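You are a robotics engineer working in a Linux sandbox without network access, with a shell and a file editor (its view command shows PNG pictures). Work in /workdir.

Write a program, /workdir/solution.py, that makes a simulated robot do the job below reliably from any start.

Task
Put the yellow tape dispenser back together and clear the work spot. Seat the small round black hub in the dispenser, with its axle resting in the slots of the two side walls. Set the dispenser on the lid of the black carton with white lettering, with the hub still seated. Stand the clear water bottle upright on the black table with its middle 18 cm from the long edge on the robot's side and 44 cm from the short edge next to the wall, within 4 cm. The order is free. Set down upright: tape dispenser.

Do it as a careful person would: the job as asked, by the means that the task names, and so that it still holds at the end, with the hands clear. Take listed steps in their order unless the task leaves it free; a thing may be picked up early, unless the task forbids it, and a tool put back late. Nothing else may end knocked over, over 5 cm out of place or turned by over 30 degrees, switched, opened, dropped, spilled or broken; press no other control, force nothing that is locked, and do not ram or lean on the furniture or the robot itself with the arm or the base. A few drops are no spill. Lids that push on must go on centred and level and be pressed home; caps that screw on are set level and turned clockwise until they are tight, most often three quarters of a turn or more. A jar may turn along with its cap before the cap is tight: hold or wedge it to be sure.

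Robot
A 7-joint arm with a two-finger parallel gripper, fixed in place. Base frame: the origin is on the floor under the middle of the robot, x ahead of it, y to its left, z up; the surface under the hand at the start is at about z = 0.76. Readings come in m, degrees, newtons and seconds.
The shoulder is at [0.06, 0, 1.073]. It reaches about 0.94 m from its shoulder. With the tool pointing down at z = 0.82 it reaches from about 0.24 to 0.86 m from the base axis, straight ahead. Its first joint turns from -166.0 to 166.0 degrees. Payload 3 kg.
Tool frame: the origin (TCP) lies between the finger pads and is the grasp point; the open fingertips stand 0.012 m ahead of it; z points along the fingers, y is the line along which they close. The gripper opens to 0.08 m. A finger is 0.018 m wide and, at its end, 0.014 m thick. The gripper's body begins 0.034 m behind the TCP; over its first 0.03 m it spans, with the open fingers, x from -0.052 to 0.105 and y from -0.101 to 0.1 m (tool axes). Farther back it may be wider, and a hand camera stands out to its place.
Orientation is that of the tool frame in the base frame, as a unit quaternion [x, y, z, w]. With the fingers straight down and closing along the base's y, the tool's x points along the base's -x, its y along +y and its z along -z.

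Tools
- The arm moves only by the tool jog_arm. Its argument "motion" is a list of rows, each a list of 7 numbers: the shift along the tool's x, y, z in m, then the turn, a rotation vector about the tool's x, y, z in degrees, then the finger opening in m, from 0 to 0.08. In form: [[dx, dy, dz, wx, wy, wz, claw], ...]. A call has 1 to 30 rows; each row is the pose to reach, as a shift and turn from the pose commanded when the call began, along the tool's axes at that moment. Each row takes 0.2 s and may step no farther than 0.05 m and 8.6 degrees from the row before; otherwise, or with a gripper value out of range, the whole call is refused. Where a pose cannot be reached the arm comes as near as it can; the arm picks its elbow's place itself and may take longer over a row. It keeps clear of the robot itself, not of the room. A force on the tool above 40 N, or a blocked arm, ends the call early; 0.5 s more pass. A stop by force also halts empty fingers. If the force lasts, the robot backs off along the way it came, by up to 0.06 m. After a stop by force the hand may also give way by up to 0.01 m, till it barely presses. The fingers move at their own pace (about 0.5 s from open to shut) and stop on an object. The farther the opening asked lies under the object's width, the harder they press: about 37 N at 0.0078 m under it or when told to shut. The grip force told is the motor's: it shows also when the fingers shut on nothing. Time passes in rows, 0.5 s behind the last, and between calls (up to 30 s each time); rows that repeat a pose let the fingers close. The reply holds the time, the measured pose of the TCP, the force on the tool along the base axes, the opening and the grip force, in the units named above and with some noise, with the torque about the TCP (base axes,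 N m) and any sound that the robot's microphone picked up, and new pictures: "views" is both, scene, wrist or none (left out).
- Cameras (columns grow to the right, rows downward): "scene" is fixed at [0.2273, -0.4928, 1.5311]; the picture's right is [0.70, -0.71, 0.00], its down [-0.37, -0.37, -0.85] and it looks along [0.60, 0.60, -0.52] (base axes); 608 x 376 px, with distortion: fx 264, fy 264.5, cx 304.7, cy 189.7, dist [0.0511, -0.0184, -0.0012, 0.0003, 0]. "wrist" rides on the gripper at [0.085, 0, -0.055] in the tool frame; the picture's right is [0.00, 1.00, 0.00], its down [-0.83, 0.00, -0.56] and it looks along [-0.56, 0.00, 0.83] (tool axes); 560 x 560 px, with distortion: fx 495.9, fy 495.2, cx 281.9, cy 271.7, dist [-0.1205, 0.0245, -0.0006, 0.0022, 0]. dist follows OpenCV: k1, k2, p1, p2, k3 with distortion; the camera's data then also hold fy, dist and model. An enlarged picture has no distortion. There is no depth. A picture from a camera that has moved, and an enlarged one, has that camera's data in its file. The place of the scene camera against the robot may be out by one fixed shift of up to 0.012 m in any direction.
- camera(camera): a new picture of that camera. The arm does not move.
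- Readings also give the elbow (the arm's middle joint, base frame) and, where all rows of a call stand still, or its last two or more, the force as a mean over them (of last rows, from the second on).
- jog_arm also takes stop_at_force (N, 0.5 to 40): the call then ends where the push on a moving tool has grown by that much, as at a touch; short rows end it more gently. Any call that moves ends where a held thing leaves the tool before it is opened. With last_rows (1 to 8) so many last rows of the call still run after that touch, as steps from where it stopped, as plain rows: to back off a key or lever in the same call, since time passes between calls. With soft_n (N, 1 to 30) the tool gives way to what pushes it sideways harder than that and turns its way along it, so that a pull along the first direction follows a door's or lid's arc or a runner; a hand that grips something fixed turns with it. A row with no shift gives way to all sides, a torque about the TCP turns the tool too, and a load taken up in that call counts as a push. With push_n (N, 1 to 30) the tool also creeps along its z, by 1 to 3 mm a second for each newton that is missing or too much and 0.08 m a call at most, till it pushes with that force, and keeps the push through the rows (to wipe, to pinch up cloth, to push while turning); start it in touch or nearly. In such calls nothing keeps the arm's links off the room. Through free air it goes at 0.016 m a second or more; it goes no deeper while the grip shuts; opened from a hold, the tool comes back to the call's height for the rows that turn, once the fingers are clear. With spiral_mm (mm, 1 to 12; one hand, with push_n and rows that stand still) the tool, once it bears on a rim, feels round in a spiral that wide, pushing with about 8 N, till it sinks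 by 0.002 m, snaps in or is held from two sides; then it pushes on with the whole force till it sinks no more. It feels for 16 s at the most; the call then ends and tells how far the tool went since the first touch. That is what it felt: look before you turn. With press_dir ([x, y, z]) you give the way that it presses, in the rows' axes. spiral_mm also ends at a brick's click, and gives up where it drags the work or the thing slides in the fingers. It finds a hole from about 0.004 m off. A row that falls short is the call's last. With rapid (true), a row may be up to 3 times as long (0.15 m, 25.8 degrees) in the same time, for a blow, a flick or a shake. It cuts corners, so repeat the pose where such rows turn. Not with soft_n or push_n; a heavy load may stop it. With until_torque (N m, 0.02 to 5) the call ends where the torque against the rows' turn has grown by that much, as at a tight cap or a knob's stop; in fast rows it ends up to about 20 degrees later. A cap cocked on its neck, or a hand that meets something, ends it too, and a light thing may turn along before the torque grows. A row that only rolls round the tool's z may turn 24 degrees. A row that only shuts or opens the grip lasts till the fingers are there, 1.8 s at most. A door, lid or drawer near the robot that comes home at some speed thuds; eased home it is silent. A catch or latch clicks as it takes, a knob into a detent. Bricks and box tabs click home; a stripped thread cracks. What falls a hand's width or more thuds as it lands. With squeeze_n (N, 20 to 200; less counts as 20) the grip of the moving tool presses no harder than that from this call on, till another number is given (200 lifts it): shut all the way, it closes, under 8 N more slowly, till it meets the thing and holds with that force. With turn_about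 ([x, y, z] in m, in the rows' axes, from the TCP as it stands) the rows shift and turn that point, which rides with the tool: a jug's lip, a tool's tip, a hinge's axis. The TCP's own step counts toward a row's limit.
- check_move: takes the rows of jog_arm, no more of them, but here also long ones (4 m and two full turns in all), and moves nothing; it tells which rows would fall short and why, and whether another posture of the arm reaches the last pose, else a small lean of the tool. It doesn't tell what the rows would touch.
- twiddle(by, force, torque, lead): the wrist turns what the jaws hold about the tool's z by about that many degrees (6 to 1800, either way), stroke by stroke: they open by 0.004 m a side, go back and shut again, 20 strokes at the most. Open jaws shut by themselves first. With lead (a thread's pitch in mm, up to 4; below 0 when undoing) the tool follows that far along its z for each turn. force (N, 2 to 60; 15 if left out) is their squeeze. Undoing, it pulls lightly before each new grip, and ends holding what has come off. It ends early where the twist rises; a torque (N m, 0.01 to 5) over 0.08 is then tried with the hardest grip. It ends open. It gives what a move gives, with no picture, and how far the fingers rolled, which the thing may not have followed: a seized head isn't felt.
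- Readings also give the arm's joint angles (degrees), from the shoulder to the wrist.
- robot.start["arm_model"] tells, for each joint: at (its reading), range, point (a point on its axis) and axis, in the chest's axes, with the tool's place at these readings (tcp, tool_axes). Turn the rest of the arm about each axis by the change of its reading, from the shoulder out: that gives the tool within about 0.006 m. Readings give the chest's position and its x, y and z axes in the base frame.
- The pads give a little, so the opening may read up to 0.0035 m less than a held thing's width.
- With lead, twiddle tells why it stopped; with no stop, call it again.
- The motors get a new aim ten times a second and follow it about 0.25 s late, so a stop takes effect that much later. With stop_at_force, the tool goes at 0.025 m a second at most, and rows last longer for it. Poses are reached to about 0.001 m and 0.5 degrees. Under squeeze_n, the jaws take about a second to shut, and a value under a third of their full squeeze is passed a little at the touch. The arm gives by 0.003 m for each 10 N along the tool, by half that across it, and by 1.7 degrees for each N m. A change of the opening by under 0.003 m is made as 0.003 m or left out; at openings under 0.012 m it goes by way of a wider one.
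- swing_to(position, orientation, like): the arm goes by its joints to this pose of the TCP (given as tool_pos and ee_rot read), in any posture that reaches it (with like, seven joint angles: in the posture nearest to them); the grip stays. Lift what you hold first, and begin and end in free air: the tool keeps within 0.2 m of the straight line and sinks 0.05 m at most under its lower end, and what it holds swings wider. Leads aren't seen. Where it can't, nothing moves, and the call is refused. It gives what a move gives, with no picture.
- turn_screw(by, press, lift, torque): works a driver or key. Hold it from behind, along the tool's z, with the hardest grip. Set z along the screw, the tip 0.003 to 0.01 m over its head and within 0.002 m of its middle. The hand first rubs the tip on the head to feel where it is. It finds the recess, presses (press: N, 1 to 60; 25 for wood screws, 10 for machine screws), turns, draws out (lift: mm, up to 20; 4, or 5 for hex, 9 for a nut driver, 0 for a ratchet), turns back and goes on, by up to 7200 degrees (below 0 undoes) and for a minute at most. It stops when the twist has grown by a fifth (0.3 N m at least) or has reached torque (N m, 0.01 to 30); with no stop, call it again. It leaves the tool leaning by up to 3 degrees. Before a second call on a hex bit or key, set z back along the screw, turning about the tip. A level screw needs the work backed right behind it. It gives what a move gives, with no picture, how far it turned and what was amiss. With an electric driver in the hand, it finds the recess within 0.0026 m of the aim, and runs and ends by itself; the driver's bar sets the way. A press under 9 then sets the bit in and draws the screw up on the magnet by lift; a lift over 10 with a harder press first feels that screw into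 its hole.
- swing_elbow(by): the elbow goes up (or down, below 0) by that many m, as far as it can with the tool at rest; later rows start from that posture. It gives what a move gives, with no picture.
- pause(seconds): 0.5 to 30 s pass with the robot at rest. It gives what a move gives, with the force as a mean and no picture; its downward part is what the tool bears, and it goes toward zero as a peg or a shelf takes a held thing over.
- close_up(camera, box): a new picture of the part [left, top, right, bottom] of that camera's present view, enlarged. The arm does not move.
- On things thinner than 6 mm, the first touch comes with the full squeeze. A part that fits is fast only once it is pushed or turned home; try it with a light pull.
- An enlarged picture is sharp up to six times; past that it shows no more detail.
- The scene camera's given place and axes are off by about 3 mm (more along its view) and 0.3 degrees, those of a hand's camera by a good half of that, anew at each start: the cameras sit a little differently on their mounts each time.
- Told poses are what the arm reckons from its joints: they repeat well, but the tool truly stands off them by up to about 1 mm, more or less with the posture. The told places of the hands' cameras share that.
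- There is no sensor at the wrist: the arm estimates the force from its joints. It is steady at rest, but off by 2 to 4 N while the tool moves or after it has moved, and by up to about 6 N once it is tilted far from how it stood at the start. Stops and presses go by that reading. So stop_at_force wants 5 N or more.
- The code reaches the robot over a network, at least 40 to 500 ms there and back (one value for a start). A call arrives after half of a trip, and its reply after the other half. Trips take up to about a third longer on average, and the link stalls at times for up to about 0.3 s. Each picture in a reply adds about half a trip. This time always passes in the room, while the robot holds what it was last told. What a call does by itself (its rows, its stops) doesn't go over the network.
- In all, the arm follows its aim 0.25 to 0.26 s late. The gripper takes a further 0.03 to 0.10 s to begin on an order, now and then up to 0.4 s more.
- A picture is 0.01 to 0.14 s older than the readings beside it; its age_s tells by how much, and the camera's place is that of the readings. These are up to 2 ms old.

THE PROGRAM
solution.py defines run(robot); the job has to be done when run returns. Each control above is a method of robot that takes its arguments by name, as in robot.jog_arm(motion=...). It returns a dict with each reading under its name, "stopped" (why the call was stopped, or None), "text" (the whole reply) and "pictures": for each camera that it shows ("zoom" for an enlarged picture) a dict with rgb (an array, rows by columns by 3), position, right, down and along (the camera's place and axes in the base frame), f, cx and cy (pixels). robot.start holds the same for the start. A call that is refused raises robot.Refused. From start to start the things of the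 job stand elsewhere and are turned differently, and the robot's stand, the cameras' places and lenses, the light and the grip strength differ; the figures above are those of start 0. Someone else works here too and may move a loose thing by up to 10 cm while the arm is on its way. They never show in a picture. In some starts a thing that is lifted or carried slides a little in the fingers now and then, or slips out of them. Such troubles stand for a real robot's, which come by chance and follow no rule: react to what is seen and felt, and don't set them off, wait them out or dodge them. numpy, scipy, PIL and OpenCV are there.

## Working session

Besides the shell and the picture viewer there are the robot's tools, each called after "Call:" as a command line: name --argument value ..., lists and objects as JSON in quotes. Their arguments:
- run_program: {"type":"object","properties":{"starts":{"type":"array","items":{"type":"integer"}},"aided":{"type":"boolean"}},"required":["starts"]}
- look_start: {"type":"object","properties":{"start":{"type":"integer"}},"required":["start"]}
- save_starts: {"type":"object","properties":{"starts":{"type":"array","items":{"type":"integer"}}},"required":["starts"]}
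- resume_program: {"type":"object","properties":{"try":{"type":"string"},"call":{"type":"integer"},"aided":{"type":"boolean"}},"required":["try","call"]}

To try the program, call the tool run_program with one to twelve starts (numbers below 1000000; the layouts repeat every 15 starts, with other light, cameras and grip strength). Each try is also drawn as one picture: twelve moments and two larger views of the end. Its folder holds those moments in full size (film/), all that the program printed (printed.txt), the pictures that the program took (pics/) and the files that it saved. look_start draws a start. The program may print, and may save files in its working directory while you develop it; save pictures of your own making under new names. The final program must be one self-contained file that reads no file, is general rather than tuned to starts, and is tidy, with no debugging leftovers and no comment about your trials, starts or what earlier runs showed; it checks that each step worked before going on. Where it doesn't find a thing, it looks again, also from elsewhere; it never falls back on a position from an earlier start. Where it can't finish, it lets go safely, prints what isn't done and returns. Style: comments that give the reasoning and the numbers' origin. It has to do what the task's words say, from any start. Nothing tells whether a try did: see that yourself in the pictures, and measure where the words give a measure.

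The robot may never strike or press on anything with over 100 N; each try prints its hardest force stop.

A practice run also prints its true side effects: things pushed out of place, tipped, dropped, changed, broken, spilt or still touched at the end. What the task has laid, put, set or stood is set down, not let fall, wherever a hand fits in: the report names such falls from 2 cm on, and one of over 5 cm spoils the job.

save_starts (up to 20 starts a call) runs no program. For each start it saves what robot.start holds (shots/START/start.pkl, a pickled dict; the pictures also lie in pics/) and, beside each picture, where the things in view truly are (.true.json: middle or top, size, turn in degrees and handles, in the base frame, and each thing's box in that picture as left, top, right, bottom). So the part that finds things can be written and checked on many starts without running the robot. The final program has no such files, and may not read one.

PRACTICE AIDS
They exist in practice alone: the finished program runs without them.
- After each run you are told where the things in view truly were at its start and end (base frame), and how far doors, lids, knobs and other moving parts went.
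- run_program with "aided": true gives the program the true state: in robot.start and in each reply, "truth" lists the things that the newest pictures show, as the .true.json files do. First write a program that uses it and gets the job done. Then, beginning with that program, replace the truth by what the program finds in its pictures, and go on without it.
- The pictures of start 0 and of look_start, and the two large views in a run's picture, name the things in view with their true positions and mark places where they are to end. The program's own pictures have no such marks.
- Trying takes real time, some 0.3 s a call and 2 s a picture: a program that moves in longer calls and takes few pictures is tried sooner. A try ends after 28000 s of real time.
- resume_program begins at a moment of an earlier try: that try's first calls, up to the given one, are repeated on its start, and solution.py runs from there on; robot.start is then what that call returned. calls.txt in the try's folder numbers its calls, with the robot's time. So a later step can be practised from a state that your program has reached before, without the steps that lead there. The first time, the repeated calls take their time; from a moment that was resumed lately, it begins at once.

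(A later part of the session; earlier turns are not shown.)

```bash
cd /workdir; ls; ls src dev runs | head -100; wc -l src/*.py
```

```text
__pycache__
dev
pics
runs
shots
solution.py
src
src_bak_0050
src_bak_041
src_bak_042
src_bak_1739
start0
v
dev:
base.py
build.sh
debug.py
drop.sh
ex1.py
ex2.py
fithub.py
fitmodel.py
gaps.py
geo.py
hull.py
inject.py
kin.py
lib.py
mk.sh
mont.py
pk.py
plan.py
side.py
solution_042_debug.py
t.py
t2.py
t3.py
t4.py
t5.py
t6.py
t7.py
t8.py
t9.py

runs:
003_start0
004_start0
005_start0
006_start0
007_start0
008_start0
009_start0
010_start0
011_start2
012_start0
013_start15
013_start16
013_start17
013_start18
013_start19
013_start20
013_start21
013_start22
014_start30
015_start30
016_start31
016_start32
016_start33
016_start34
016_start35
016_start36
017_start36
018_start36
019_start36
020_start36
021_start36
022_start45
022_start46
022_start47
022_start48
022_start49
022_start50
022_start51
022_start52
023_start46
024_start50
025_start47
026_start49
027_start45
028_start48
029_start46
030_start52
031_start52
032_start46
033_start46
034_start53
034_start54
034_start55
034_start56
034_start57
034_start58
034_start59
034_start61
035_start55
036_start55
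037_start53
038_start53
039_start55
040_start51
040_start52
040_start55
040_start62
040_start63
   97 src/10_geom.py
  516 src/20_vision.py
  298 src/30_arm.py
  712 src/40_job.py
 1623 total
```

```bash
cd /workdir; cat src/10_geom.py src/20_vision.py
```

```text
"""Seats the hub in the tape dispenser, sets the dispenser on the carton and stands the bottle at its place.

Everything is found with the hand camera, by fitting measured outlines of the things to edges in the
pictures. The job is a loop of looking and doing the next thing that is missing, so the look that follows
a step also checks it, and a thing that has slipped or been moved is simply found and taken again.
Lengths are in metres and angles in degrees, in the robot's base frame unless another is named.
"""
from functools import partial
from itertools import product

import cv2
import numpy as np
from scipy.ndimage import map_coordinates
from scipy.spatial.transform import Rotation

MM = 0.001
X, Y, Z = np.eye(3)
TABLE_Z = 0.76          # height of the surface, as given with the robot
TABLE_WIDTH = 0.77      # measured, as are the sizes of the things below
BOTTLE_GOAL = (0.18, 0.44)  # from the near long edge and from the short edge at the wall


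class Setback(Exception):
    """A step did not work; the job looks at the scene anew and goes on from what it finds."""


# ---------------------------------------------------------------- geometry

def unit(v):
    return v / (np.linalg.norm(v, axis=-1, keepdims=True) + 1e-12)


def turn(axis, degrees):
    return Rotation.from_rotvec(unit(np.asarray(axis, float)) * np.radians(degrees)).as_matrix()


def heading(degrees):
    return turn(Z, degrees)[:, 0]


def bearing(v):
    return np.degrees(np.arctan2(v[1], v[0]))


def angle(a, b):
    return np.degrees(np.arccos(np.clip(unit(a) @ unit(b), -1, 1)))


def axes_from(z, x):
    """Right-handed axes with this z, and with x as near to the given one as it can be."""
    z = unit(z)
    x = unit(x - (x @ z) * z)
    return np.c_[x, np.cross(z, x), z]


def grid(*ranges):
    return np.stack(np.meshgrid(*ranges, indexing="ij"), -1).astype(float)


def ring(count):
    a = np.linspace(0, 2 * np.pi, count, endpoint=False)
    return np.c_[np.cos(a), np.sin(a), 0 * a]


class Pose:
    """A frame. Called with points in its own axes, it gives them in the outer ones."""

    def __init__(self, at, axes=np.eye(3)):
        self.at, self.axes = np.array(at, float), axes
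        self.x, self.y, self.z = axes.T

    def __call__(self, points):
        return np.asarray(points) @ self.axes.T + self.at

    def __matmul__(self, inner):
        return Pose(self(inner.at), self.axes @ inner.axes)

    def local(self, points):
        return (points - self.at) @ self.axes

    def inverse(self):
        return Pose(-self.at @ self.axes, self.axes.T)

    def shifted(self, shift):
        return Pose(self.at + shift, self.axes)

    def twisted(self, twist):
        """Shifted by twist[:3], and turned about its own origin by the vector twist[3:]."""
        return Pose(self.at + twist[:3], Rotation.from_rotvec(twist[3:]).as_matrix() @ self.axes)

    def twist_to(self, other):
        return np.r_[other.at - self.at, Rotation.from_matrix(other.axes @ self.axes.T).as_rotvec()]

    def near(self, other, metres, degrees):
        twist = self.twist_to(other)
        return np.linalg.norm(twist[:3]) < metres and np.degrees(np.linalg.norm(twist[3:])) < degrees


# ---------------------------------------------------------------- pictures

# The colour measures are ratios or wide margins, so the light's cast does not matter.
CHANNELS = {
    "light": lambda r, g, b: (r + g + b) / 3,
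    "grey": lambda r, g, b: np.log((r + g + b) / 3 + 8),
    "yellow": lambda r, g, b: np.clip(np.minimum(r, g) - 1.2 * b, 0, None),
    "pure yellow": lambda r, g, b: (np.minimum(r / 0.8, g / 0.6) - 2 * b) / (np.maximum(r / 0.8, g / 0.6) + 25),
    "purple": lambda r, g, b: np.clip(100 * np.log((np.minimum(r, b) + 8) / (np.maximum(g, 0.6 * r) + 8)), 0, 40),
    "red": lambda r, g, b: np.log((r + 8) / (np.maximum(g, b) + 8)),
    "bluish": lambda r, g, b: np.log((b + 8) / ((r + g) / 2 + 8)),
    "coloured": lambda r, g, b: np.log((np.max([r, g, b], 0) + 8) / (np.min([r, g, b], 0) + 8)),
}
# Corners of a finger, from its pad outward and from the tip back to the gripper's body.
FINGER = MM * np.array([(x, y, z) for x in (-12, 12) for y, z in ((-1, 14), (17, 14), (-1, -34), (34, -34))])


class Picture:
    """A picture of the hand camera, with the parts that the fingers cover marked as hidden."""

    def __init__(self, data, tool, gap, mount_error):
        self.rgb = np.asarray(data["rgb"], np.float32)
        self.tool = tool
        self.camera = Pose(data["position"], np.c_[data["right"], data["down"], data["along"]])
        self.f = data["f"]
        self.lens = np.array([[self.f, 0, data["cx"]], [0, data.get("fy", self.f), data["cy"]], [0, 0, 1]])
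        self.distortion = np.array(data.get("dist", np.zeros(5)), float)
        self.channels = {}
        self.correct(mount_error)
        self.hidden = np.pad(np.zeros(np.subtract(self.rgb.shape[:2], 4), np.uint8), 2, constant_values=1)
        for side in (1, -1):
            self.paint(self.hidden, tool((FINGER + gap / 2 * Y) * [1, side, 1]))

    def correct(self, mount_error):
        """Moves the camera by a twist given in the tool's axes."""
        self.camera = self.camera.twisted((mount_error.reshape(2, 3) @ self.tool.axes.T).ravel())
        self.eye = self.camera.at

    def channel(self, name, blur=0.8):
        if (name, blur) not in self.channels:
            self.channels[name, blur] = CHANNELS[name](*cv2.split(cv2.GaussianBlur(self.rgb, (0, 0), blur)))
        return self.channels[name, blur]

    def pixels(self, points):
        local = self.camera.local(points)
        # The lens model holds only near the field of view; points beyond are kept outside the picture.
        x, y = np.moveaxis(np.clip(local[..., :2] / np.maximum(local[..., 2:], 1e-4), -0.9, 0.9), -1, 0)
        k1, k2, p1, p2, k3 = self.distortion
        r = x * x + y * y
        radial = 1 + r * (k1 + r * (k2 + r * k3))
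        bent = np.stack([x * radial + 2 * p1 * x * y + p2 * (r + 2 * x * x),
                         y * radial + 2 * p2 * x * y + p1 * (r + 2 * y * y)], -1)
        return bent * np.diag(self.lens)[:2] + self.lens[:2, 2]

    def rays(self, pixels):
        flat = cv2.undistortPoints(np.reshape(pixels, (-1, 1, 2)).astype(float), self.lens, self.distortion)
        return unit(np.insert(flat.reshape(np.shape(pixels)), 2, 1, -1) @ self.camera.axes.T)

    def on_plane(self, pixels, height):
        rays = self.rays(pixels)
        return self.eye + rays * (height - self.eye[2]) / np.minimum(rays[..., 2:], -0.05)

    def sample(self, image, points):
        """The image's values at these points in the room, and whether they are in view."""
        where = np.moveaxis(self.pixels(points)[..., ::-1], -1, 0)
        return map_coordinates(image, where, order=1), map_coordinates(self.hidden, where, order=0, cval=1) == 0

    def paint(self, mask, corners):
        """Fills the outline of a convex body into a mask of any resolution."""
        pixels = self.pixels(corners) * len(mask) / len(self.rgb)
        cv2.fillConvexPoly(mask, cv2.convexHull((16 * pixels).astype(np.int32)), 1, shift=4)

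    def blobs(self, mask, least):
        """Pixel lists of a mask's connected parts, the largest first."""
        _, labels, stats, _ = cv2.connectedComponentsWithStats((mask & (self.hidden == 0)).astype(np.uint8))
        areas = stats[1:, cv2.CC_STAT_AREA]
        return [np.argwhere(labels == k + 1)[:, ::-1] for k in np.argsort(-areas)[:25] if areas[k] >= least]

    def edges(self, model, points, normals, reach):
        """For each model point: the way along its normal to the strongest edge within reach,
        whether there is such an edge, and whether the point is in view."""
        steps = np.linspace(-1, 1, 25)[:, None] * (reach + 2.5 * self.pixel_size(points))
        profile, seen = self.sample(self.channel(model.channel), points + steps[..., None] * normals)
        slope = signed(profile[:-4] - profile[4:], model.falls) / (profile.mean(0) + 8)
        peak, each = slope.argmax(0), np.arange(len(points))
        inner = np.clip(peak, 1, len(slope) - 2)
        before, at, after = (slope[inner + k, each] for k in (-1, 0, 1))
        fraction = 0.5 * (before - after) / np.minimum(before - 2 * at + after, -1e-6)
        way = steps[inner + 2, each] + np.clip(fraction, -1, 1) * (steps[1] - steps[0])
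        seen = seen.all(0)
        return way, seen & (peak == inner) & (at > model.contrast), seen

    def pixel_size(self, points):
        return np.linalg.norm(points - self.eye, axis=-1) / self.f


def signed(drop, falls):
    """An edge's strength, given whether its channel is to fall (1), rise (-1) or do either (0)."""
    return np.where(falls == 0, np.abs(drop), falls * drop)


def outline(model, pose, picture):
    points, normals = model.edges(pose.local(picture.eye))
    return pose(points), normals @ pose.axes.T


def slack(xy=0.0, z=0.0, tilt=0.0, yaw=0.0):
    """How far a fit may stray from its first guess (metres and degrees, one sigma, base axes)."""
    return np.r_[xy, xy, z, np.radians([tilt, tilt, yaw])] + 1e-6


def fit(model, guess, pictures, loose, reaches, mount_loose=slack()):
    """Draws the model's outline onto the edges in the pictures (Gauss-Newton, with a search that
    narrows through the reaches, in mm). Gives the pose, the share of the outline in view that lies
    on an edge, and the error of the camera's mount, as far as that was left loose."""
    pose, mount = guess, np.zeros(6)
    stiffness = 1 / np.r_[loose, mount_loose] ** 2
    for reach in reaches:
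        normal_matrix, pull = np.diag(stiffness), -stiffness * np.r_[guess.twist_to(pose), mount]
        hits = in_view = 0
        for picture in pictures:
            points, normals = outline(model, pose, picture)
            way, found, seen = picture.edges(model, points, normals, reach * MM)
            noise = 0.3 * MM + picture.pixel_size(points)
            weight = found / (noise ** 2 + (way * noise / (noise + reach * MM / 4)) ** 2 * 4)
            rows = np.c_[normals, np.cross(points - pose.at, normals), -normals @ picture.tool.axes,
                         -np.cross(points - picture.eye, normals) @ picture.tool.axes]
            normal_matrix += rows.T @ (rows * weight[:, None])
            pull += rows.T @ (weight * way)
            hits, in_view = hits + (found & (np.abs(way) < 1.3 * noise)).sum(), in_view + seen.sum()
        step = np.linalg.solve(normal_matrix, pull)
        pose, mount = pose.twisted(step[:6]), mount + step[6:]
        for picture in pictures:
            picture.correct(step[6:])
    return pose, hits / max(in_view, 30), mount


def best_of(fits, least_share):
    """The pose of the fit with the largest share, or None if none has enough."""
    pose, share, *_ = max(fits, key=lambda result: result[1], default=(None, 0))
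    return pose if share > least_share else None


def line_edges(corners, eye, spacing):
    """Points along straight edges (pairs of corners), with their normals across the line of sight."""
    counts = np.maximum(1, np.linalg.norm(corners[:, 1] - corners[:, 0], axis=1) // spacing).astype(int)
    share = np.concatenate([(np.arange(n) + 0.5) / n for n in counts])[:, None]
    start, end = np.repeat(corners, counts, 0).swapaxes(0, 1)
    return start + share * (end - start), unit(np.cross(start - eye, end - eye))


def hull_edges(corners, eye, spacing):
    """The same for the outline of a convex body, with the normals pointing outward."""
    seen = (corners - eye) @ axes_from(corners.mean(0) - eye, np.array([0.3, 0.5, 0.8]))
    hull = cv2.convexHull(np.float32(seen[:, :2] / seen[:, 2:]), clockwise=True, returnPoints=False)
    return line_edges(corners[np.c_[hull, np.roll(hull, -1)]], eye, spacing)


# ---------------------------------------------------------------- the dispenser

def mirrored(points):
    return MM * np.array([(u, side * v, z) for u, v, z in points for side in (1, -1)])


class Dispenser:
    """Frame: origin under the middle of the base, x toward the cutter, z up. The shape was
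    measured from outlines in many views: convex parts, each the hull of balls of 3 mm radius."""
    channel, falls, contrast = "yellow", 1, 0.2
    ROUNDING = 3 * MM
    WALL = MM * np.array([(u, side, z) for u, v, z in (
        (-95.3, 23.5, 57.8), (-88.5, 29.2, 69.4), (-81.6, 28.6, 75.6), (-69.4, 26.3, 81.7),
        (-54.9, 24.8, 84.1), (-35.7, 25.0, 82.2), (-14.8, 24.7, 79.0), (4.7, 24.9, 74.5),
        (25.6, 26.3, 67.8), (-86.9, 32.1, 56.9)) for side in (v, 18)])
    PARTS = [
        WALL, WALL * [1, -1, 1],
        mirrored([(-103.7, 27.2, 5.7), (-96.6, 35.2, 5.1), (-91.6, 37.9, 5.4), (96.7, 37.9, 5.2),
                  (100.9, 35.5, 5.0)]),                                                      # foot
        mirrored([(-100.8, 25.0, 8.7), (-94.0, 31.9, 8.0), (-87.8, 34.5, 7.9), (97.4, 36.9, 8.7),
                  (100.1, 35.9, 7.6), (98.7, 28.3, 48.0), (-94.7, 25.5, 59.4), (-88.0, 31.4, 59.5),
                  (56.8, 28.4, 56.4), (25.3, 25.7, 67.8)]),                                  # body
        mirrored([(65.1, 27.4, 57.4), (96.0, 27.6, 50.3), (82.3, 16.7, 96.6), (93.9, 17.2, 93.9)]),
        mirrored([(83.8, 18.7, 95.6), (98.6, 19.3, 95.9), (86.0, 19.5, 102.1), (98.4, 19.4, 102.0)]),
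    ]
    FOOT = mirrored([(-104, 41, 0), (104, 41, 0)])
    MIDDLE = 45 * MM * Z
    SEAT = MM * np.array([-33.4, 0, 72.5])      # middle of the hub with its axle down in the slots

    @classmethod
    def edges(cls, eye):
        sides = [hull_edges(part, eye, 3 * MM) for part in cls.PARTS]
        points, normals = (np.vstack(column) for column in zip(*sides))
        # A point is on the outline of the whole if it lies inside no part's cone of sight.
        outer = np.all([((points - eye) @ faces.T).max(1) > -1e-6 for _, faces in sides], 0)
        return (points + cls.ROUNDING * normals)[outer], normals[outer]


def match_dispenser(picture, blob, resting):
    """Tries each resting pose on a yellow blob, sliding it until the centroids meet.
    Gives the poses with the overlap of their outlines, the best first."""
    shrink = 4
    in_view = picture.hidden[::shrink, ::shrink] == 0
    target = np.zeros(picture.hidden.shape, np.uint8)
    target[blob[:, 1], blob[:, 0]] = 1
    cv2.drawContours(target, cv2.findContours(target, cv2.RETR_EXTERNAL, cv2.CHAIN_APPROX_SIMPLE)[0], -1, 1, -1)
    target = (target[::shrink, ::shrink] > 0) & in_view
    matches = []
    for pose in resting:
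        middle = pose(Dispenser.MIDDLE)
        aim = picture.on_plane(shrink * np.argwhere(target).mean(0)[::-1], middle[2])
        for _ in range(4):
            pose = pose.shifted(aim - middle)
            drawn = np.zeros(target.shape, np.uint8)
            for part in Dispenser.PARTS:
                picture.paint(drawn, pose(part))
            drawn = (drawn > 0) & in_view
            if not drawn.any():
                break
            middle = picture.on_plane(shrink * np.argwhere(drawn).mean(0)[::-1], middle[2])
< truncated lines 317-335 >
...the hub

class Hub:
    """Frame: origin in the middle, z along the axle."""
    RADIUS = 37.5 * MM
    BODY = np.vstack([ring(24) * 40 * MM + side * 15 * MM * Z for side in (1, -1)])
    # Lying, it rests on one end of the axle and on the rim.
    LYING_HEIGHT, LYING_TILT = 21.2 * MM, 12.8


class HubFace:
    """The circles on the face of the hub that is turned to the eye. For each: radius, height, number of
    points, and whether the picture gets darker (1) or lighter (-1) outward or may do either (0).
    Without that last, one circle passes for its neighbour."""
    channel, contrast = "light", 0.03

    def __init__(self, *circles):
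        counts = [circle[2] for circle in circles]
        self.radius, self.height, _, self.falls = np.repeat(circles, counts, 0).T
        self.spokes = np.vstack([ring(count) for count in counts])

    def edges(self, eye):
        side = np.sign(eye[2])
        points = MM * (self.radius[:, None] * self.spokes + side * self.height[:, None] * Z)
        return points, side * unit(np.cross(np.cross(Z, self.spokes), eye - points))


# Both faces show the rim, a boss and the axle's end; only one has an inner ring as well.
HUB_CIRCLES = (36.9, 13.45, 72, 0), (32.95, 13.45, 72, -1), (7.1, 15.05, 24, 0), (2.85, 21.5, 12, 0)
PLAIN_FACE = HubFace(*HUB_CIRCLES)
RINGED_FACE = HubFace(*HUB_CIRCLES, (22.1, 9.45, 48, 1), (19.95, 9.45, 48, -1))


def shifts_within(*spans):
    """Shifts up to these spans (mm) along x, y and z, closer together than the hub's circles."""
    return MM * grid(*(np.arange(-span, span + 0.1, 1.5) for span in spans)).reshape(-1, 3)


def face_fits(face, picture, guesses, shifts, loose):
    """The circles lie too close together for a fit to find them from afar, so each guess is first
    tried at each shift; the best few are then fitted."""
    tried = []
    for guess in guesses:
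        points, normals = (column[::2] for column in outline(face, guess, picture))
        grey = picture.channel("grey", max(0.8, round(0.6 * MM / picture.pixel_size(guess.at), 1)))
        (inner, seen_in), (outer, seen_out) = (picture.sample(grey, points + shifts[:, None] + way * normals)
                                               for way in (-0.8 * MM, 0.8 * MM))
        score = (np.clip(signed(inner - outer, face.falls[::2]), -0.2, 0.2) * seen_in * seen_out).sum(1)
        tried.append((score.max(), guess.shifted(shifts[score.argmax()])))
    tried.sort(key=lambda pair: -pair[0])
    return [fit(face, guess, [picture], loose, (1.5, 1.2, 0.8, 0.6)) for _, guess in tried[:3]]


def match_hub(picture, guesses, shifts, loose, least_share):
    """The hub's pose, or None. The plain face has fewer circles to tell it from other round things,
    so more of them have to fit."""
    return (best_of(face_fits(RINGED_FACE, picture, guesses, shifts, loose), least_share)
            or best_of(face_fits(PLAIN_FACE, picture, guesses, shifts, loose), least_share + 0.1))


def dark_discs(pictures, middle, span):
    """Places on the table, within span of the middle, that are darker over the hub's width than
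    all round it; the darkest first."""
    cell = 3 * MM
    ground = grid(*(np.arange(m - span, m + span, cell) for m in middle[:2]), [TABLE_Z + 0.028])[:, :, 0]
    disc = cv2.getStructuringElement(cv2.MORPH_ELLIPSE, (21, 21)).astype(np.float32)
    around = np.round(ring(8)[:, :2] * 0.055 / cell).astype(int)
    total, count = np.zeros((2, *ground.shape[:2]))
    for picture in pictures:
        grey, seen = picture.sample(picture.channel("grey"), ground)
        colour = picture.sample(picture.channel("coloured"), ground)[0]
        inside, tint, whole = (cv2.filter2D(np.float32(image), -1, disc / disc.sum()) for image in (grey, colour, seen))
        smooth = cv2.blur(np.where(seen, grey, inside), (5, 5))
        # The second darkest side counts, as the hub's shadow or a neighbour may darken one.
        darker = np.sort([np.roll(smooth, step, (0, 1)) for step in around], 0)[1] - inside
        total += np.where(whole > 0.97, np.minimum(darker, 0.6) * (tint < 0.3), 0)
        count += whole > 0.97
    score = np.float32(total / (count + 0.3))
    peaks = (score == cv2.dilate(score, disc.astype(np.uint8))) & (score > 0.08)
    return ground[peaks][np.argsort(-score[peaks])]


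def spot_lying_hub(picture, place):
    """The pose of a hub that lies at about this place in a close picture, or None."""
    at = np.r_[place[:2], TABLE_Z + Hub.LYING_HEIGHT]
    guesses = [Pose(at, turn(heading(a), Hub.LYING_TILT)) for a in range(0, 360, 30)]
    return match_hub(picture, guesses, shifts_within(15, 15, 0), slack(xy=0.01, z=0.3 * MM, tilt=5), 0.6)


def spot_standing_hub(picture, place):
    """The same for a hub that stands on its rim, with a face turned more or less to the camera."""
    at = np.r_[place[:2], TABLE_Z + Hub.RADIUS]
    facing = bearing(picture.eye - at)
    guesses = [Pose(at, axes_from(heading(facing + a), Z)) for a in range(-55, 56, 5)]
    return match_hub(picture, guesses, shifts_within(21, 21, 0), slack(xy=0.01, z=0.5 * MM, tilt=1, yaw=5), 0.7)


def spot_hub_in(picture, dispenser):
    """The pose of a hub between the dispenser's walls, or None. If its axle has missed the slots, it
    rests on the walls' tops, 9 to 18 mm higher. A view along the walls does not tell the two apart."""
    seated = Pose(dispenser(Dispenser.SEAT), axes_from(dispenser.y, Z))
    if abs(unit(picture.eye - seated.at) @ dispenser.y) < 0.35:
        return None
    hide_dispenser(picture)
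    on_walls = [seated.shifted(MM * (along * dispenser.x + 13.5 * Z)) for along in range(-30, 31, 12)]
    fits = [face_fits(PLAIN_FACE, picture, guesses, shifts_within(*spans) @ dispenser.axes.T, slack(MM, MM, 2, 2))
            for guesses, spans in (([seated], (3, 0, 3)), (on_walls, (6, 0, 4.5)))]
    return best_of(sum(fits, []), 0.6)


def hide_dispenser(picture):
    """Only bright yellow is hidden, with its pale highlights: the hub mirrors the walls in a dim yellow."""
    yellow = cv2.morphologyEx(np.uint8(picture.channel("yellow") > 35), cv2.MORPH_CLOSE, np.ones((13, 13)))
    picture.hidden |= cv2.dilate(yellow, np.ones((3, 3)))


# ---------------------------------------------------------------- the carton

def rectangle(x0, x1, y0, y1):
    corners = MM * np.array([(x0, y0, 0), (x1, y0, 0), (x1, y1, 0), (x0, y1, 0)])
    return np.stack([corners, np.roll(corners, -1, 0)], 1)


class Lid:
    """Frame: origin in the middle of the carton's lid, x from the lettering to the printed cake.
    The lid is black but for the lettering, the cake's two tiers and a white strip along one edge."""
    channel, falls, contrast = "light", 0, 0.08
    HALF = np.array([0.145, 0.1375])
    CAKE_MIDDLE, CAKE_AREA = 56 * MM * X, 8900 * MM ** 2
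    LINES = np.vstack([rectangle(-145, 145, -137.5, 137.5), rectangle(-145, 145, -137.5, -118)[2:3],
                       rectangle(35, 93, -55, 55)[::2], rectangle(0, 35, -36, 36)[[0, 2, 3]],
                       rectangle(93, 99, -77, 77)[1:2]])
    # Points that are bright (1) or dark (0): the tiers, the strip, and the black beside each.
    PATCHES = [(MM * grid(x, y, [0]).reshape(-1, 3), value) for x, y, value in (
        ((10, 25), (-25, 0, 25), 1), ((45, 65, 85), (-45, 0, 45), 1), (range(-120, 121, 40), (-128,), 1),
        ((-15, 15), (-90, -55, 55, 90), 0), ((50, 75, 120), (-95, 95), 0), (range(-120, 121, 40), (-106, 112), 0))]

    @classmethod
    def edges(cls, eye):
        return line_edges(cls.LINES, eye, 6 * MM)


def lid_guesses(picture):
    """Takes each bright blob for the cake: its size then tells about how far away it is, and the
    rest of the print, tried at each heading, tells whether it is the cake."""
    for level in (120, 170):
        bright = np.float32(picture.channel("light") > level)
        for blob in picture.blobs(cv2.morphologyEx(bright, cv2.MORPH_OPEN, np.ones((7, 7))) > 0, 800):
            shape = picture.on_plane(cv2.convexHull(blob.astype(np.int32))[:, 0], picture.eye[2] - 1)
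            moments = cv2.moments(np.float32(shape[:, :2]))
            area = max(moments["m00"], 1e-6)
            to_cake = np.r_[np.array([moments["m10"], moments["m01"]]) / area - picture.eye[:2], -1]
            for scale in (0.94, 0.97, 1, 1.03, 1.06):
                cake = picture.eye + scale * np.sqrt(Lid.CAKE_AREA / area) * to_cake
                if TABLE_Z < cake[2] < TABLE_Z + 0.45:
                    guesses = [Pose(cake, turn(Z, a)) @ Pose(-Lid.CAKE_MIDDLE) for a in range(0, 360, 4)]
                    agree = 0
                    for patch, value in Lid.PATCHES:
                        got, seen = picture.sample(bright, np.array([guess(patch) for guess in guesses]))
                        agree += np.where(seen, np.abs(got - value) < 0.5, 0.5).mean(1) / len(Lid.PATCHES)
                    if agree.max() > 0.75:
                        yield guesses[np.flatnonzero(agree == agree.max())[(agree == agree.max()).sum() // 2]]


def spot_lid(pictures):
    """The lid's pose, or None."""
    fits = [fit(Lid, guess, [picture], slack(xy=0.03, z=0.03, yaw=8), (12, 10, 8, 5, 3, 2, 2))
            for picture in pictures for guess in lid_guesses(picture)]
    return best_of(fits, 0.7)


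# ---------------------------------------------------------------- the bottle

class Bottle:
    """The bottle is clear, so it is known by its purple cap and the purple band on its label.
    Frame: origin in the middle of the cap, z up the bottle."""
    channel, falls, contrast = "purple", 1, 0.3
    RADIUS, TO_BAND, TO_FOOT = 30 * MM, 143 * MM, 232 * MM
    CAP = np.vstack([ring(40) * 15.4 * MM + side * 6.6 * MM * Z for side in (1, -1)])

    @classmethod
    def edges(cls, eye):
        return hull_edges(cls.CAP, eye, 2 * MM)


def spot_bottle(pictures):
    """Takes each purple blob for the cap of a standing bottle and, with another blob as the band,
    of a lying one. The cap's size in the picture fits only the true one. Gives the pose, or None."""
    fits = []
    for picture in pictures:
        spots = [blob.mean(0) for blob in picture.blobs(picture.channel("purple") > 17, 80)[:6]]
        low = [picture.on_plane(spot, TABLE_Z + Bottle.RADIUS) for spot in spots]
        guesses = [Pose(picture.on_plane(spot, TABLE_Z + Bottle.TO_FOOT)) for spot in spots]
        guesses += [Pose(cap, axes_from(cap - band, Z)) for cap in low for band in low
                    if abs(np.linalg.norm(cap - band) - Bottle.TO_BAND) < 0.03]
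        fits += [fit(Bottle, guess, [picture], slack(xy=5 * MM, z=0.5 * MM), (3, 2, 1)) for guess in guesses]
    return best_of(fits, 0.7)


# ---------------------------------------------------------------- bucket and table

BUCKET_RADIUS, BUCKET_RIM, BUCKET_TOP = 0.145, TABLE_Z + 0.265, TABLE_Z + 0.30
CELL = 4 * MM
GROUND = grid(np.arange(-0.3, 1.2, CELL), np.arange(-1.1, 1.1, CELL), [TABLE_Z])[:, :, 0]


def steps_in(pictures, name, height, least):
    """Lays one channel of the pictures onto a level plane. Gives the points where it steps by more
    than least from cell to cell, and the way in which it rises. Edges at other heights fall
    apart between the pictures, edges at this height add up."""
    points, rises = [], []
    for picture in pictures:
        values, seen = picture.sample(picture.channel(name), GROUND + (height - TABLE_Z) * Z)
        slope = np.stack(np.gradient(np.where(seen, values, np.nan)), -1)
        steep = np.linalg.norm(slope, axis=-1) > least
        points.append(GROUND[steep][:, :2])
        rises.append(unit(slope[steep]))
    return np.vstack(points), np.vstack(rises)


def spot_bucket(pictures):
    """The middle of the red bucket: the point that its rim's edges face from a radius away."""
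    points, rises = steps_in(pictures, "red", BUCKET_RIM, 0.3)
    bins = [np.r_[line, np.inf] - CELL / 2 for line in (GROUND[:, 0, 0], GROUND[0, :, 1])]
    votes = cv2.GaussianBlur(np.histogram2d(*(points + BUCKET_RADIUS * rises).T, bins)[0], (0, 0), 3)
    return GROUND[np.unravel_index(votes.argmax(), votes.shape)] if votes.max() > 1.5 else None


def spot_near_edge(pictures):
    """The table is a shade bluer than floor and walls. Of all pairs of lines a table's width apart,
    its long edges are the one where that shade sets in and ends. Gives a frame on the near edge,
    with x across the table."""
    points, rises = steps_in(pictures, "bluish", TABLE_Z, 0.02)
    best, width = (0, None), round(TABLE_WIDTH / CELL)
    for degrees in np.arange(-90, 90, 0.4):
        across = heading(degrees)[:2]
        along = rises @ across
        votes = np.bincount(np.clip(points @ across / CELL + 0.5, 0, 400).astype(int),
                            np.sign(along) * (np.abs(along) > 0.9), 401)
        votes = np.convolve(votes, (0.5, 1, 0.5), "same")
        score = votes[25:150] - np.convolve(votes, (1, 1, 1), "same")[25 + width:150 + width] / 3
        if score.max() > best[0]:
            best = score.max(), Pose(TABLE_Z * Z + (25 + score.argmax()) * CELL * heading(degrees), turn(Z, degrees))
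    return best[1] if best[0] > 300 else None


def spot_wall_end(pictures, edge):
    """Follows a band just inside the near edge to where the dark table gives way to the bright,
    warm wall. Gives the y of that end in the edge's frame, or None."""
    ys = np.arange(-1.2, 1.2, 2 * MM)
    band = edge(grid(np.arange(0.01, 0.07, 0.005), ys, [0])[:, :, 0])
    best = (3, None)
    for side in (1, -1):
        votes = 0
        for picture in pictures:
            (inner, seen_in), (outer, seen_out) = (
                picture.sample(picture.channel("bluish"), band + way * side * 6 * MM * edge.y) for way in (-1, 1))
            dark, bright = (picture.sample(picture.channel("grey"), band + way * side * 6 * MM * edge.y)[0]
                            for way in (-1, 1))
            plain = picture.sample(picture.channel("red"), band + side * 6 * MM * edge.y)[0] < 0.35
            votes = votes + (seen_in & seen_out & plain & (inner - outer > 0.1) & (bright - dark > 0.15)).sum(0)
        votes = np.convolve(votes * (side * ys > 0), np.ones(5) / 5, "same")
        if votes.max() > best[0]:
            best = votes.max(), ys[votes > 0.9 * votes.max()].mean()
    return best[1]


def bare_ground(pictures):
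    """For each cell of GROUND, how far it is to anything that lies on the table. A cell is bare if
    some picture shows it grey and even; things hide other cells from each side, but always their own."""
    bare = np.zeros(GROUND.shape[:2], bool)
    for picture in pictures:
        grey = picture.channel("grey")
        even = np.abs(grey - np.log(cv2.medianBlur(np.uint8(picture.rgb.mean(2)), 21) + 8.0)) < 0.25
        plain = even & (picture.channel("coloured") < 0.35) & (grey < np.log(190))
        value, seen = picture.sample(cv2.erode(np.float32(plain), np.ones((5, 5))), GROUND)
        bare |= seen & (value > 0.5)
    return cv2.distanceTransform(bare.astype(np.uint8), cv2.DIST_L2, 5) * CELL
```

```bash
cd /workdir; sed -n 212,245p src/20_vision.py; cat src/30_arm.py
```

```text
            pose = pose.shifted(aim - middle)
            drawn = np.zeros(target.shape, np.uint8)
            for part in Dispenser.PARTS:
                picture.paint(drawn, pose(part))
            drawn = (drawn > 0) & in_view
            if not drawn.any():
                break
            middle = picture.on_plane(shrink * np.argwhere(drawn).mean(0)[::-1], middle[2])
        matches.append(((drawn & target).sum() / (drawn | target).sum(), pose))
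    return sorted(matches, key=lambda match: -match[0])


def spot_dispenser(pictures, heights):
    """The dispenser's pose on a surface at one of these heights, or None."""
    resting = [Pose(height * Z, turn(Z, yaw)) for height in heights for yaw in range(0, 360, 15)]
    blobs = []
    for picture in pictures:
        # Pale highlights cut through the yellow, so narrow gaps are closed.
        yellow = cv2.morphologyEx(np.uint8(picture.channel("pure yellow") > 0.3), cv2.MORPH_CLOSE, np.ones((17, 17)))
        blobs += [(picture, blob) for blob in picture.blobs(yellow > 0, 1200)[:2]]
    fits = [fit(Dispenser, guess, [picture], slack(xy=0.03, z=MM, yaw=20), (14, 10, 6, 4, 2, 2))
            for picture, blob in sorted(blobs, key=lambda pair: -len(pair[1]))[:3]
            for overlap, guess in match_dispenser(picture, blob, resting)[:5] if overlap > 0.6]
    return best_of(fits, 0.6)


# ---------------------------------------------------------------- the hub

class Hub:
    """Frame: origin in the middle, z along the axle."""
    RADIUS = 37.5 * MM
    BODY = np.vstack([ring(24) * 40 * MM + side * 15 * MM * Z for side in (1, -1)])
    # Lying, it rests on one end of the axle and on the rim.
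    LYING_HEIGHT, LYING_TILT = 21.2 * MM, 12.8

# ---------------------------------------------------------------- the arm's reach and room

# Links and joint ranges, from robot.start["arm_model"]. The joints turn about z, y, z, y, z, y, z.
SHOULDER = np.array([0.06, 0, 1.073])
UPPER_ARM, FOREARM, HAND = np.array([[0.0825, 0, 0.316], [-0.0825, 0, 0.384], [-0.088, 0, 0.207]])
LOWEST, HIGHEST = np.array([[-164, -99, -164, 6, -164, -33, -209], [164, 99, 164, 174, 164, 179, 119]])
LONGEST_SPAN = 0.714    # shoulder to wrist, 5 mm short of the straight arm
FOLDED = np.array([-20, 0, 95, 0, 117])     # joints 2 to 6 with the hand high above the table
CAMERA = Pose([0.085, 0, -0.055], axes_from(np.array([-0.564, 0, 0.826]), Y))
OPEN = 0.08
# Balls (x, y, z, radius) that cover fingers, body, camera and flange, in the tool frame.
HAND_BALLS = MM * np.array(
    [(0, y, 0, 13) for y in (-47, 47)] + [(0, y, -22, 15) for y in (-54, 54)]
    + [(0, y, -64, 34) for y in (-74, -37, 0, 37, 74)] + [(0, y, -92, 36) for y in (-60, 60)]
    + [(-40, 0, -58, 26), (90, 0, -62, 30), (0, 0, -125, 55), (0, 0, -175, 58), (0, 0, -225, 62)])
NO_LOAD = np.zeros((0, 4))


def joint_turns(axis, degrees):
    cos, sin = np.cos(np.radians(degrees)), np.sin(np.radians(degrees))
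    i, j = (axis + 1) % 3, (axis + 2) % 3
    turns = np.zeros(np.shape(degrees) + (3, 3))
    turns[..., axis, axis], turns[..., i, i], turns[..., j, j] = 1, cos, cos
    turns[..., j, i], turns[..., i, j] = sin, -sin
    return turns


def forward(joints):
    """Elbow, wrist, tool point and tool axes for one set of joint angles or many."""
    j1, j2, j3, j4, j5, j6, j7 = np.transpose(joints)
    upper = joint_turns(2, j1) @ joint_turns(1, j2) @ joint_turns(2, j3)
    fore = upper @ joint_turns(1, j4)
    hand = fore @ joint_turns(2, j5) @ joint_turns(1, j6)
    elbow = SHOULDER + upper @ UPPER_ARM
    wrist = elbow + fore @ FOREARM
    return elbow, wrist, wrist + hand @ HAND, hand @ joint_turns(2, j7)


def postures(tool):
    """All sets of joint angles that give this tool pose. With the last joint chosen, the wrist's
    place is fixed; its distance gives the elbow's angle, and the rest follows in closed form."""
    j7 = np.arange(LOWEST[6] + 5, HIGHEST[6] - 4, 1.5)
    hand = tool.axes @ joint_turns(2, -j7)
    to_wrist = tool.at - hand @ HAND - SHOULDER
    span = np.linalg.norm(to_wrist, axis=1)
    a, b = np.linalg.norm(UPPER_ARM), np.linalg.norm(FOREARM)
    j4 = np.degrees(np.arccos(np.clip((span ** 2 - a * a - b * b) / (2 * a * b), -1, 1))
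                    + np.arctan2(UPPER_ARM[0], UPPER_ARM[2]) - np.arctan2(FOREARM[0], FOREARM[2]))
    in_fore = joint_turns(1, -j4) @ UPPER_ARM + FOREARM
    in_hand = np.einsum("nji,nj->ni", hand, to_wrist)
    sine = -in_hand[:, 1] / in_fore[:, 0]
    possible = (span < LONGEST_SPAN) & (span > 0.22) & (np.abs(sine) < 1)
    j7, j4, hand, in_fore, in_hand, sine = (v[possible] for v in (j7, j4, hand, in_fore, in_hand, sine))
    found = []
    for j5 in (np.arcsin(sine), np.copysign(np.pi, sine) - np.arcsin(sine)):
        j6 = np.arctan2(in_fore[:, 0] * np.cos(j5), in_fore[:, 2]) - np.arctan2(in_hand[:, 0], in_hand[:, 2])
        j5, j6 = np.degrees(j5), (np.degrees(j6) + 90) % 360 - 90
        upper = hand @ joint_turns(1, -j6) @ joint_turns(2, -j5) @ joint_turns(1, -j4)
        for side in (1, -1):
            shoulder = np.degrees([np.arctan2(side * upper[:, 1, 2], side * upper[:, 0, 2]),
                                   side * np.arccos(np.clip(upper[:, 2, 2], -1, 1)),
                                   np.arctan2(side * upper[:, 2, 1], -side * upper[:, 2, 0])])
            found.append(np.c_[shoulder.T, j4, j5, j6, j7])
    found = np.vstack(found)
    # Leaning far back, the upper arm would meet the camera pole on the stand.
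    return found[((found > LOWEST + 4) & (found < HIGHEST - 4)).all(1) & (found[:, 1] > -50)]


def within_span(tool):
    """A quick test that rules out most poses beyond the arm's reach."""
    return np.linalg.norm(tool(-HAND[2] * Z) - SHOULDER) < LONGEST_SPAN + abs(HAND[0])


def strain(joints):
    """How awkward postures are: twisted, near a joint's stop, stretched or with the wrist folded over."""
    room = np.minimum(joints - LOWEST, HIGHEST - joints)
    return ((joints[:, 2] / 60) ** 2 + (joints[:, 4] / 90) ** 2 + (np.clip(20 - room, 0, None) ** 2).sum(1) / 200
            + (np.clip(55 - joints[:, 3], 0, None) / 18) ** 2 + np.clip(15 - joints[:, 5], 0, None) / 15)


class Room:
    """What the arm keeps clear of: upright blocks with rounded corners, by name."""

    def __init__(self):
        self.blocks = {}
        self.put("table", Pose(TABLE_Z * Z), half=(9, 9))

    def put(self, name, top, half=(0, 0), radius=0.0):
        self.blocks[name] = top, np.array(half), radius

    def distance(self, points, skip=()):
        least = np.full(points.shape[:-1], np.inf)
        for name, (top, half, radius) in self.blocks.items():
            if name not in skip:
                local = top.local(points)
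                out = np.abs(local[..., :2]) - half
                side = np.linalg.norm(np.maximum(out, 0), axis=-1) + np.minimum(out.max(-1), 0) - radius
                least = np.minimum(least, np.hypot(np.maximum(side, 0), np.maximum(local[..., 2], 0))
                                   + np.minimum(np.maximum(side, local[..., 2]), 0))
        return least

    def clearance(self, joints, skip=(), load=NO_LOAD):
        """The least gap between the room and the arm with its load, for each posture."""
        elbow, wrist, tool, axes = forward(np.atleast_2d(joints))
        balls = np.vstack([HAND_BALLS, load])
        hand = tool[:, None] + balls[:, :3] @ axes.swapaxes(1, 2)
        forearm = elbow[:, None] + np.linspace(0, 1, 6)[:, None] * (wrist - elbow)[:, None]
        return np.minimum((self.distance(hand, skip) - balls[:, 3]).min(1),
                          (self.distance(forearm, skip) - (0.10, 0.10, 0.085, 0.085, 0.09, 0.085)).min(1))

    def reach(self, tool, skip=(), load=NO_LOAD, near=None):
        """The easiest clear posture for a tool pose and its cost; (None, inf) if there is none."""
        joints = postures(tool)
        cost = strain(joints) + (0 if near is None else (((joints - near) / 25) ** 2).sum(1))
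        best = np.argsort(cost)[:60]
        gap = self.clearance(joints[best], skip, load)
        cost = np.where(gap > 0, cost[best] + np.clip(0.025 - gap, 0, None) * 60, np.inf)
        if not np.isfinite(cost).any():
            return None, np.inf
        return joints[best[cost.argmin()]], cost.min()

    def follow(self, path, skip, joints):
        """The worst cost along a path of tool poses that the arm takes without changing posture."""
        worst = 0
        for tool in path:
            before = joints
            joints, _ = self.reach(tool, skip, near=before)
            if joints is not None and abs(joints[1]) < 6:
                # With the upper arm upright, joints 1 and 3 share an axis and only their sum counts.
                joints = joints + (joints[2] - before[2]) * np.array([1, 0, -1, 0, 0, 0, 0])
            if joints is None or np.abs(joints - before).max() > 40:
                return np.inf
            worst = max(worst, strain(joints[None])[0])
        return worst

    def route(self, start, end, load):
        """Postures that lead from start to end, folded as far as it takes to keep 3 cm of room, or
        as much as there is at the ends. None if even the best way would touch something."""
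        ends = np.array([start, end])
        folded = np.c_[ends[:, 0], [FOLDED] * 2, ends[:, 6]]
        wanted = min(0.03, *self.clearance(ends, load=load) - 3 * MM)
        best = (min(wanted, 0), None)
        for shares in sorted(grid(*[(0, 0.3, 0.6, 1)] * 2).reshape(-1, 2), key=sum):
            route = [start, *(ends + shares[:, None] * (folded - ends)), end]
            gap = self.clearance(np.vstack([np.linspace(a, b, 25) for a, b in zip(route, route[1:])]), load=load).min()
            if gap >= wanted:
                return route
            if gap > best[0]:
                best = gap, route
        return best[1]


def between(start, end, metres, degrees):
    """Poses on the straight way to the end, no farther apart than this."""
    twist = start.twist_to(end)
    count = int(np.ceil(max(np.linalg.norm(twist[:3]) / metres, np.degrees(np.linalg.norm(twist[3:])) / degrees, 1)))
    return [start.twisted(twist * k / count) for k in range(1, count + 1)]


def view_of(target, azimuth, tilt, distance):
    """The tool pose that makes the camera look at the target, tilted so far from straight down."""
    sight = np.sin(np.radians(tilt)) * heading(azimuth) - np.cos(np.radians(tilt)) * Z
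    return Pose(target - distance * sight, axes_from(sight, heading(azimuth + 90))) @ CAMERA.inverse()


class Arm:
    """The robot's calls, in terms of poses in the base frame."""

    def __init__(self, robot, room):
        self.robot, self.room = robot, room
        self.opening, self.mount_error = OPEN, np.zeros(6)
        self.load, self.load_width = NO_LOAD, None
        self.setbacks = 0
        self.note(robot.start)

    def note(self, reply):
        self.tool = Pose(reply["tool_pos"], Rotation.from_quat(reply["ee_rot"]).as_matrix())
        self.joints, self.gap = np.array(reply["joint angles"], float), reply["finger_gap"]
        self.force = np.array(reply["ft_force"], float)
        if self.load_width and (self.gap < 0.6 * self.load_width or "left the tool" in (reply.get("stopped") or "")):
            self.load, self.load_width = NO_LOAD, None
            raise Setback("what was held has slipped out of the fingers")
        return reply

    def call(self, control, **arguments):
        try:
            return self.note(control(**arguments))
        except self.robot.Refused as refusal:
            raise Setback(f"a move was refused: {refusal}") from None

    def rest(self):
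        """The arm trails its aim, and creeps the last millimetre only after a call has ended."""
        self.call(self.robot.pause, seconds=0.5)

    def look(self):
        """A picture at rest, with the readings of the same moment."""
        reply = self.call(self.robot.jog_arm, motion=[[0, 0, 0, 0, 0, 0, float(self.opening)]], views="wrist")
        return Picture(reply["pictures"]["wrist"], self.tool, self.gap, self.mount_error)

    def jog(self, poses, openings=None, **options):
        """One row for each pose; tells whether the motion was stopped."""
        openings = [self.opening] * len(poses) if openings is None else openings
        for first in range(0, len(poses), 30):
            rows = []
            for pose, self.opening in zip(poses[first:first + 30], openings[first:]):
                step = self.tool.inverse() @ pose
                rows.append([*step.at.tolist(), *Rotation.from_matrix(step.axes).as_rotvec(degrees=True).tolist(),
                             float(self.opening)])
            if self.call(self.robot.jog_arm, motion=rows, **options)["stopped"]:
                return True
        return False

    def glide(self, *poses, step=0.025):
        """Straight through the poses, in free air."""
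        path = [pose for start, end in zip((self.tool, *poses), poses) for pose in between(start, end, step, 7)]
        if self.jog(path) or not self.tool.near(poses[-1], 0.012, 4):
            self.rest()
            raise Setback("the arm did not get where it was sent")

    def settle(self, pose):
        self.glide(pose)
        for _ in range(3):
            self.rest()
            if self.tool.near(pose, 0.4 * MM, 0.4):
                break
            self.jog([pose])

    def feel(self, pose, force, near):
        """Slowly toward the pose; tells whether something was touched. The force is estimated from the
        joints and can stop the arm for nothing, so a stop farther off than near has to happen twice."""
        for _ in range(4):
            before = self.tool
            touched = self.jog(between(self.tool, pose, 3 * MM, 2), stop_at_force=force)
            self.rest()
            if not touched or self.tool.near(pose, near, 5) or self.tool.near(before, 1.5 * MM, 5):
                break
        return touched

    def spread(self, opening):
        self.load, self.load_width = NO_LOAD, None
        steps = np.arange(self.gap, opening, 4 * MM)[1:] if self.opening == 0 else []
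        self.jog([self.tool] * (len(steps) + 2), [*steps, opening, opening])

    def clasp(self, squeeze, narrowest, widest):
        """Shuts the fingers, and checks by the gap that they hold what they were meant to."""
        self.jog([self.tool] * 6, [0] * 6, squeeze_n=squeeze)
        self.rest()
        if not narrowest < self.gap < widest:
            raise Setback(f"the fingers closed to {self.gap / MM:.0f} mm")
        self.load_width = self.gap

    def swing(self, joints):
        """In short legs, so that the robot's own path stays the one that was checked."""
        start = self.joints
        legs = int(np.ceil(np.abs((joints - start) / (50, 35, 50, 40, 70, 50, 110)).max()))
        for leg in range(1, legs + 1):
            aim = start + (joints - start) * leg / legs
            _, _, at, axes = forward(aim)
            stopped = self.call(self.robot.swing_to, position=at.tolist(), like=aim.tolist(),
                                orientation=Rotation.from_matrix(axes).as_quat().tolist())["stopped"]
            if stopped:
                raise Setback(f"a swing was stopped: {stopped}")

    def travel(self, tool, joints=None):
        """By the joints to a tool pose. A hand that is hemmed in rises straight up first."""
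        if joints is None:
            joints, _ = self.room.reach(tool, load=self.load)
        if joints is None:
            raise Setback("no clear posture reaches the pose")
        route = self.room.route(self.joints, joints, self.load)
        if route is None:
            self.glide(self.tool.shifted(0.1 * Z))
            route = self.room.route(self.joints, joints, self.load)
        if route is None:
            raise Setback("no clear way leads to the pose")
        for before, aim in zip(route, route[1:]):
            if np.abs(aim - before).max() > 0.5:
                self.swing(aim)

    def view(self, target, distance, azimuth=None, tilt=25):
        """A picture of the target from as near to the wished place as the arm comes easily."""
        azimuth = bearing(target - SHOULDER) if azimuth is None else azimuth
        azimuth += (0, 20, -20)[self.setbacks % 3]      # what one view has missed, another may show
        best = (np.inf, None, None)
        changes = [(abs(a) / 15 + abs(t) / 10 + (d - 1) * 8, a, t, d)
                   for a in (0, 20, -20, 45, -45, 75, -75) for t in (0, 12, 24, -12) for d in (1, 1.2, 1.5, 2)]
        for change, a, t, d in sorted(changes):
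            if change < best[0]:
                tool = view_of(target, azimuth + a, tilt + t, distance * d)
                joints, cost = self.room.reach(tool, load=self.load)
                if cost + change < best[0]:
                    best = cost + change, tool, joints
        if best[1] is None:
            raise Setback("the camera can't be brought to look there")
        self.travel(*best[1:])
        return self.look()
```

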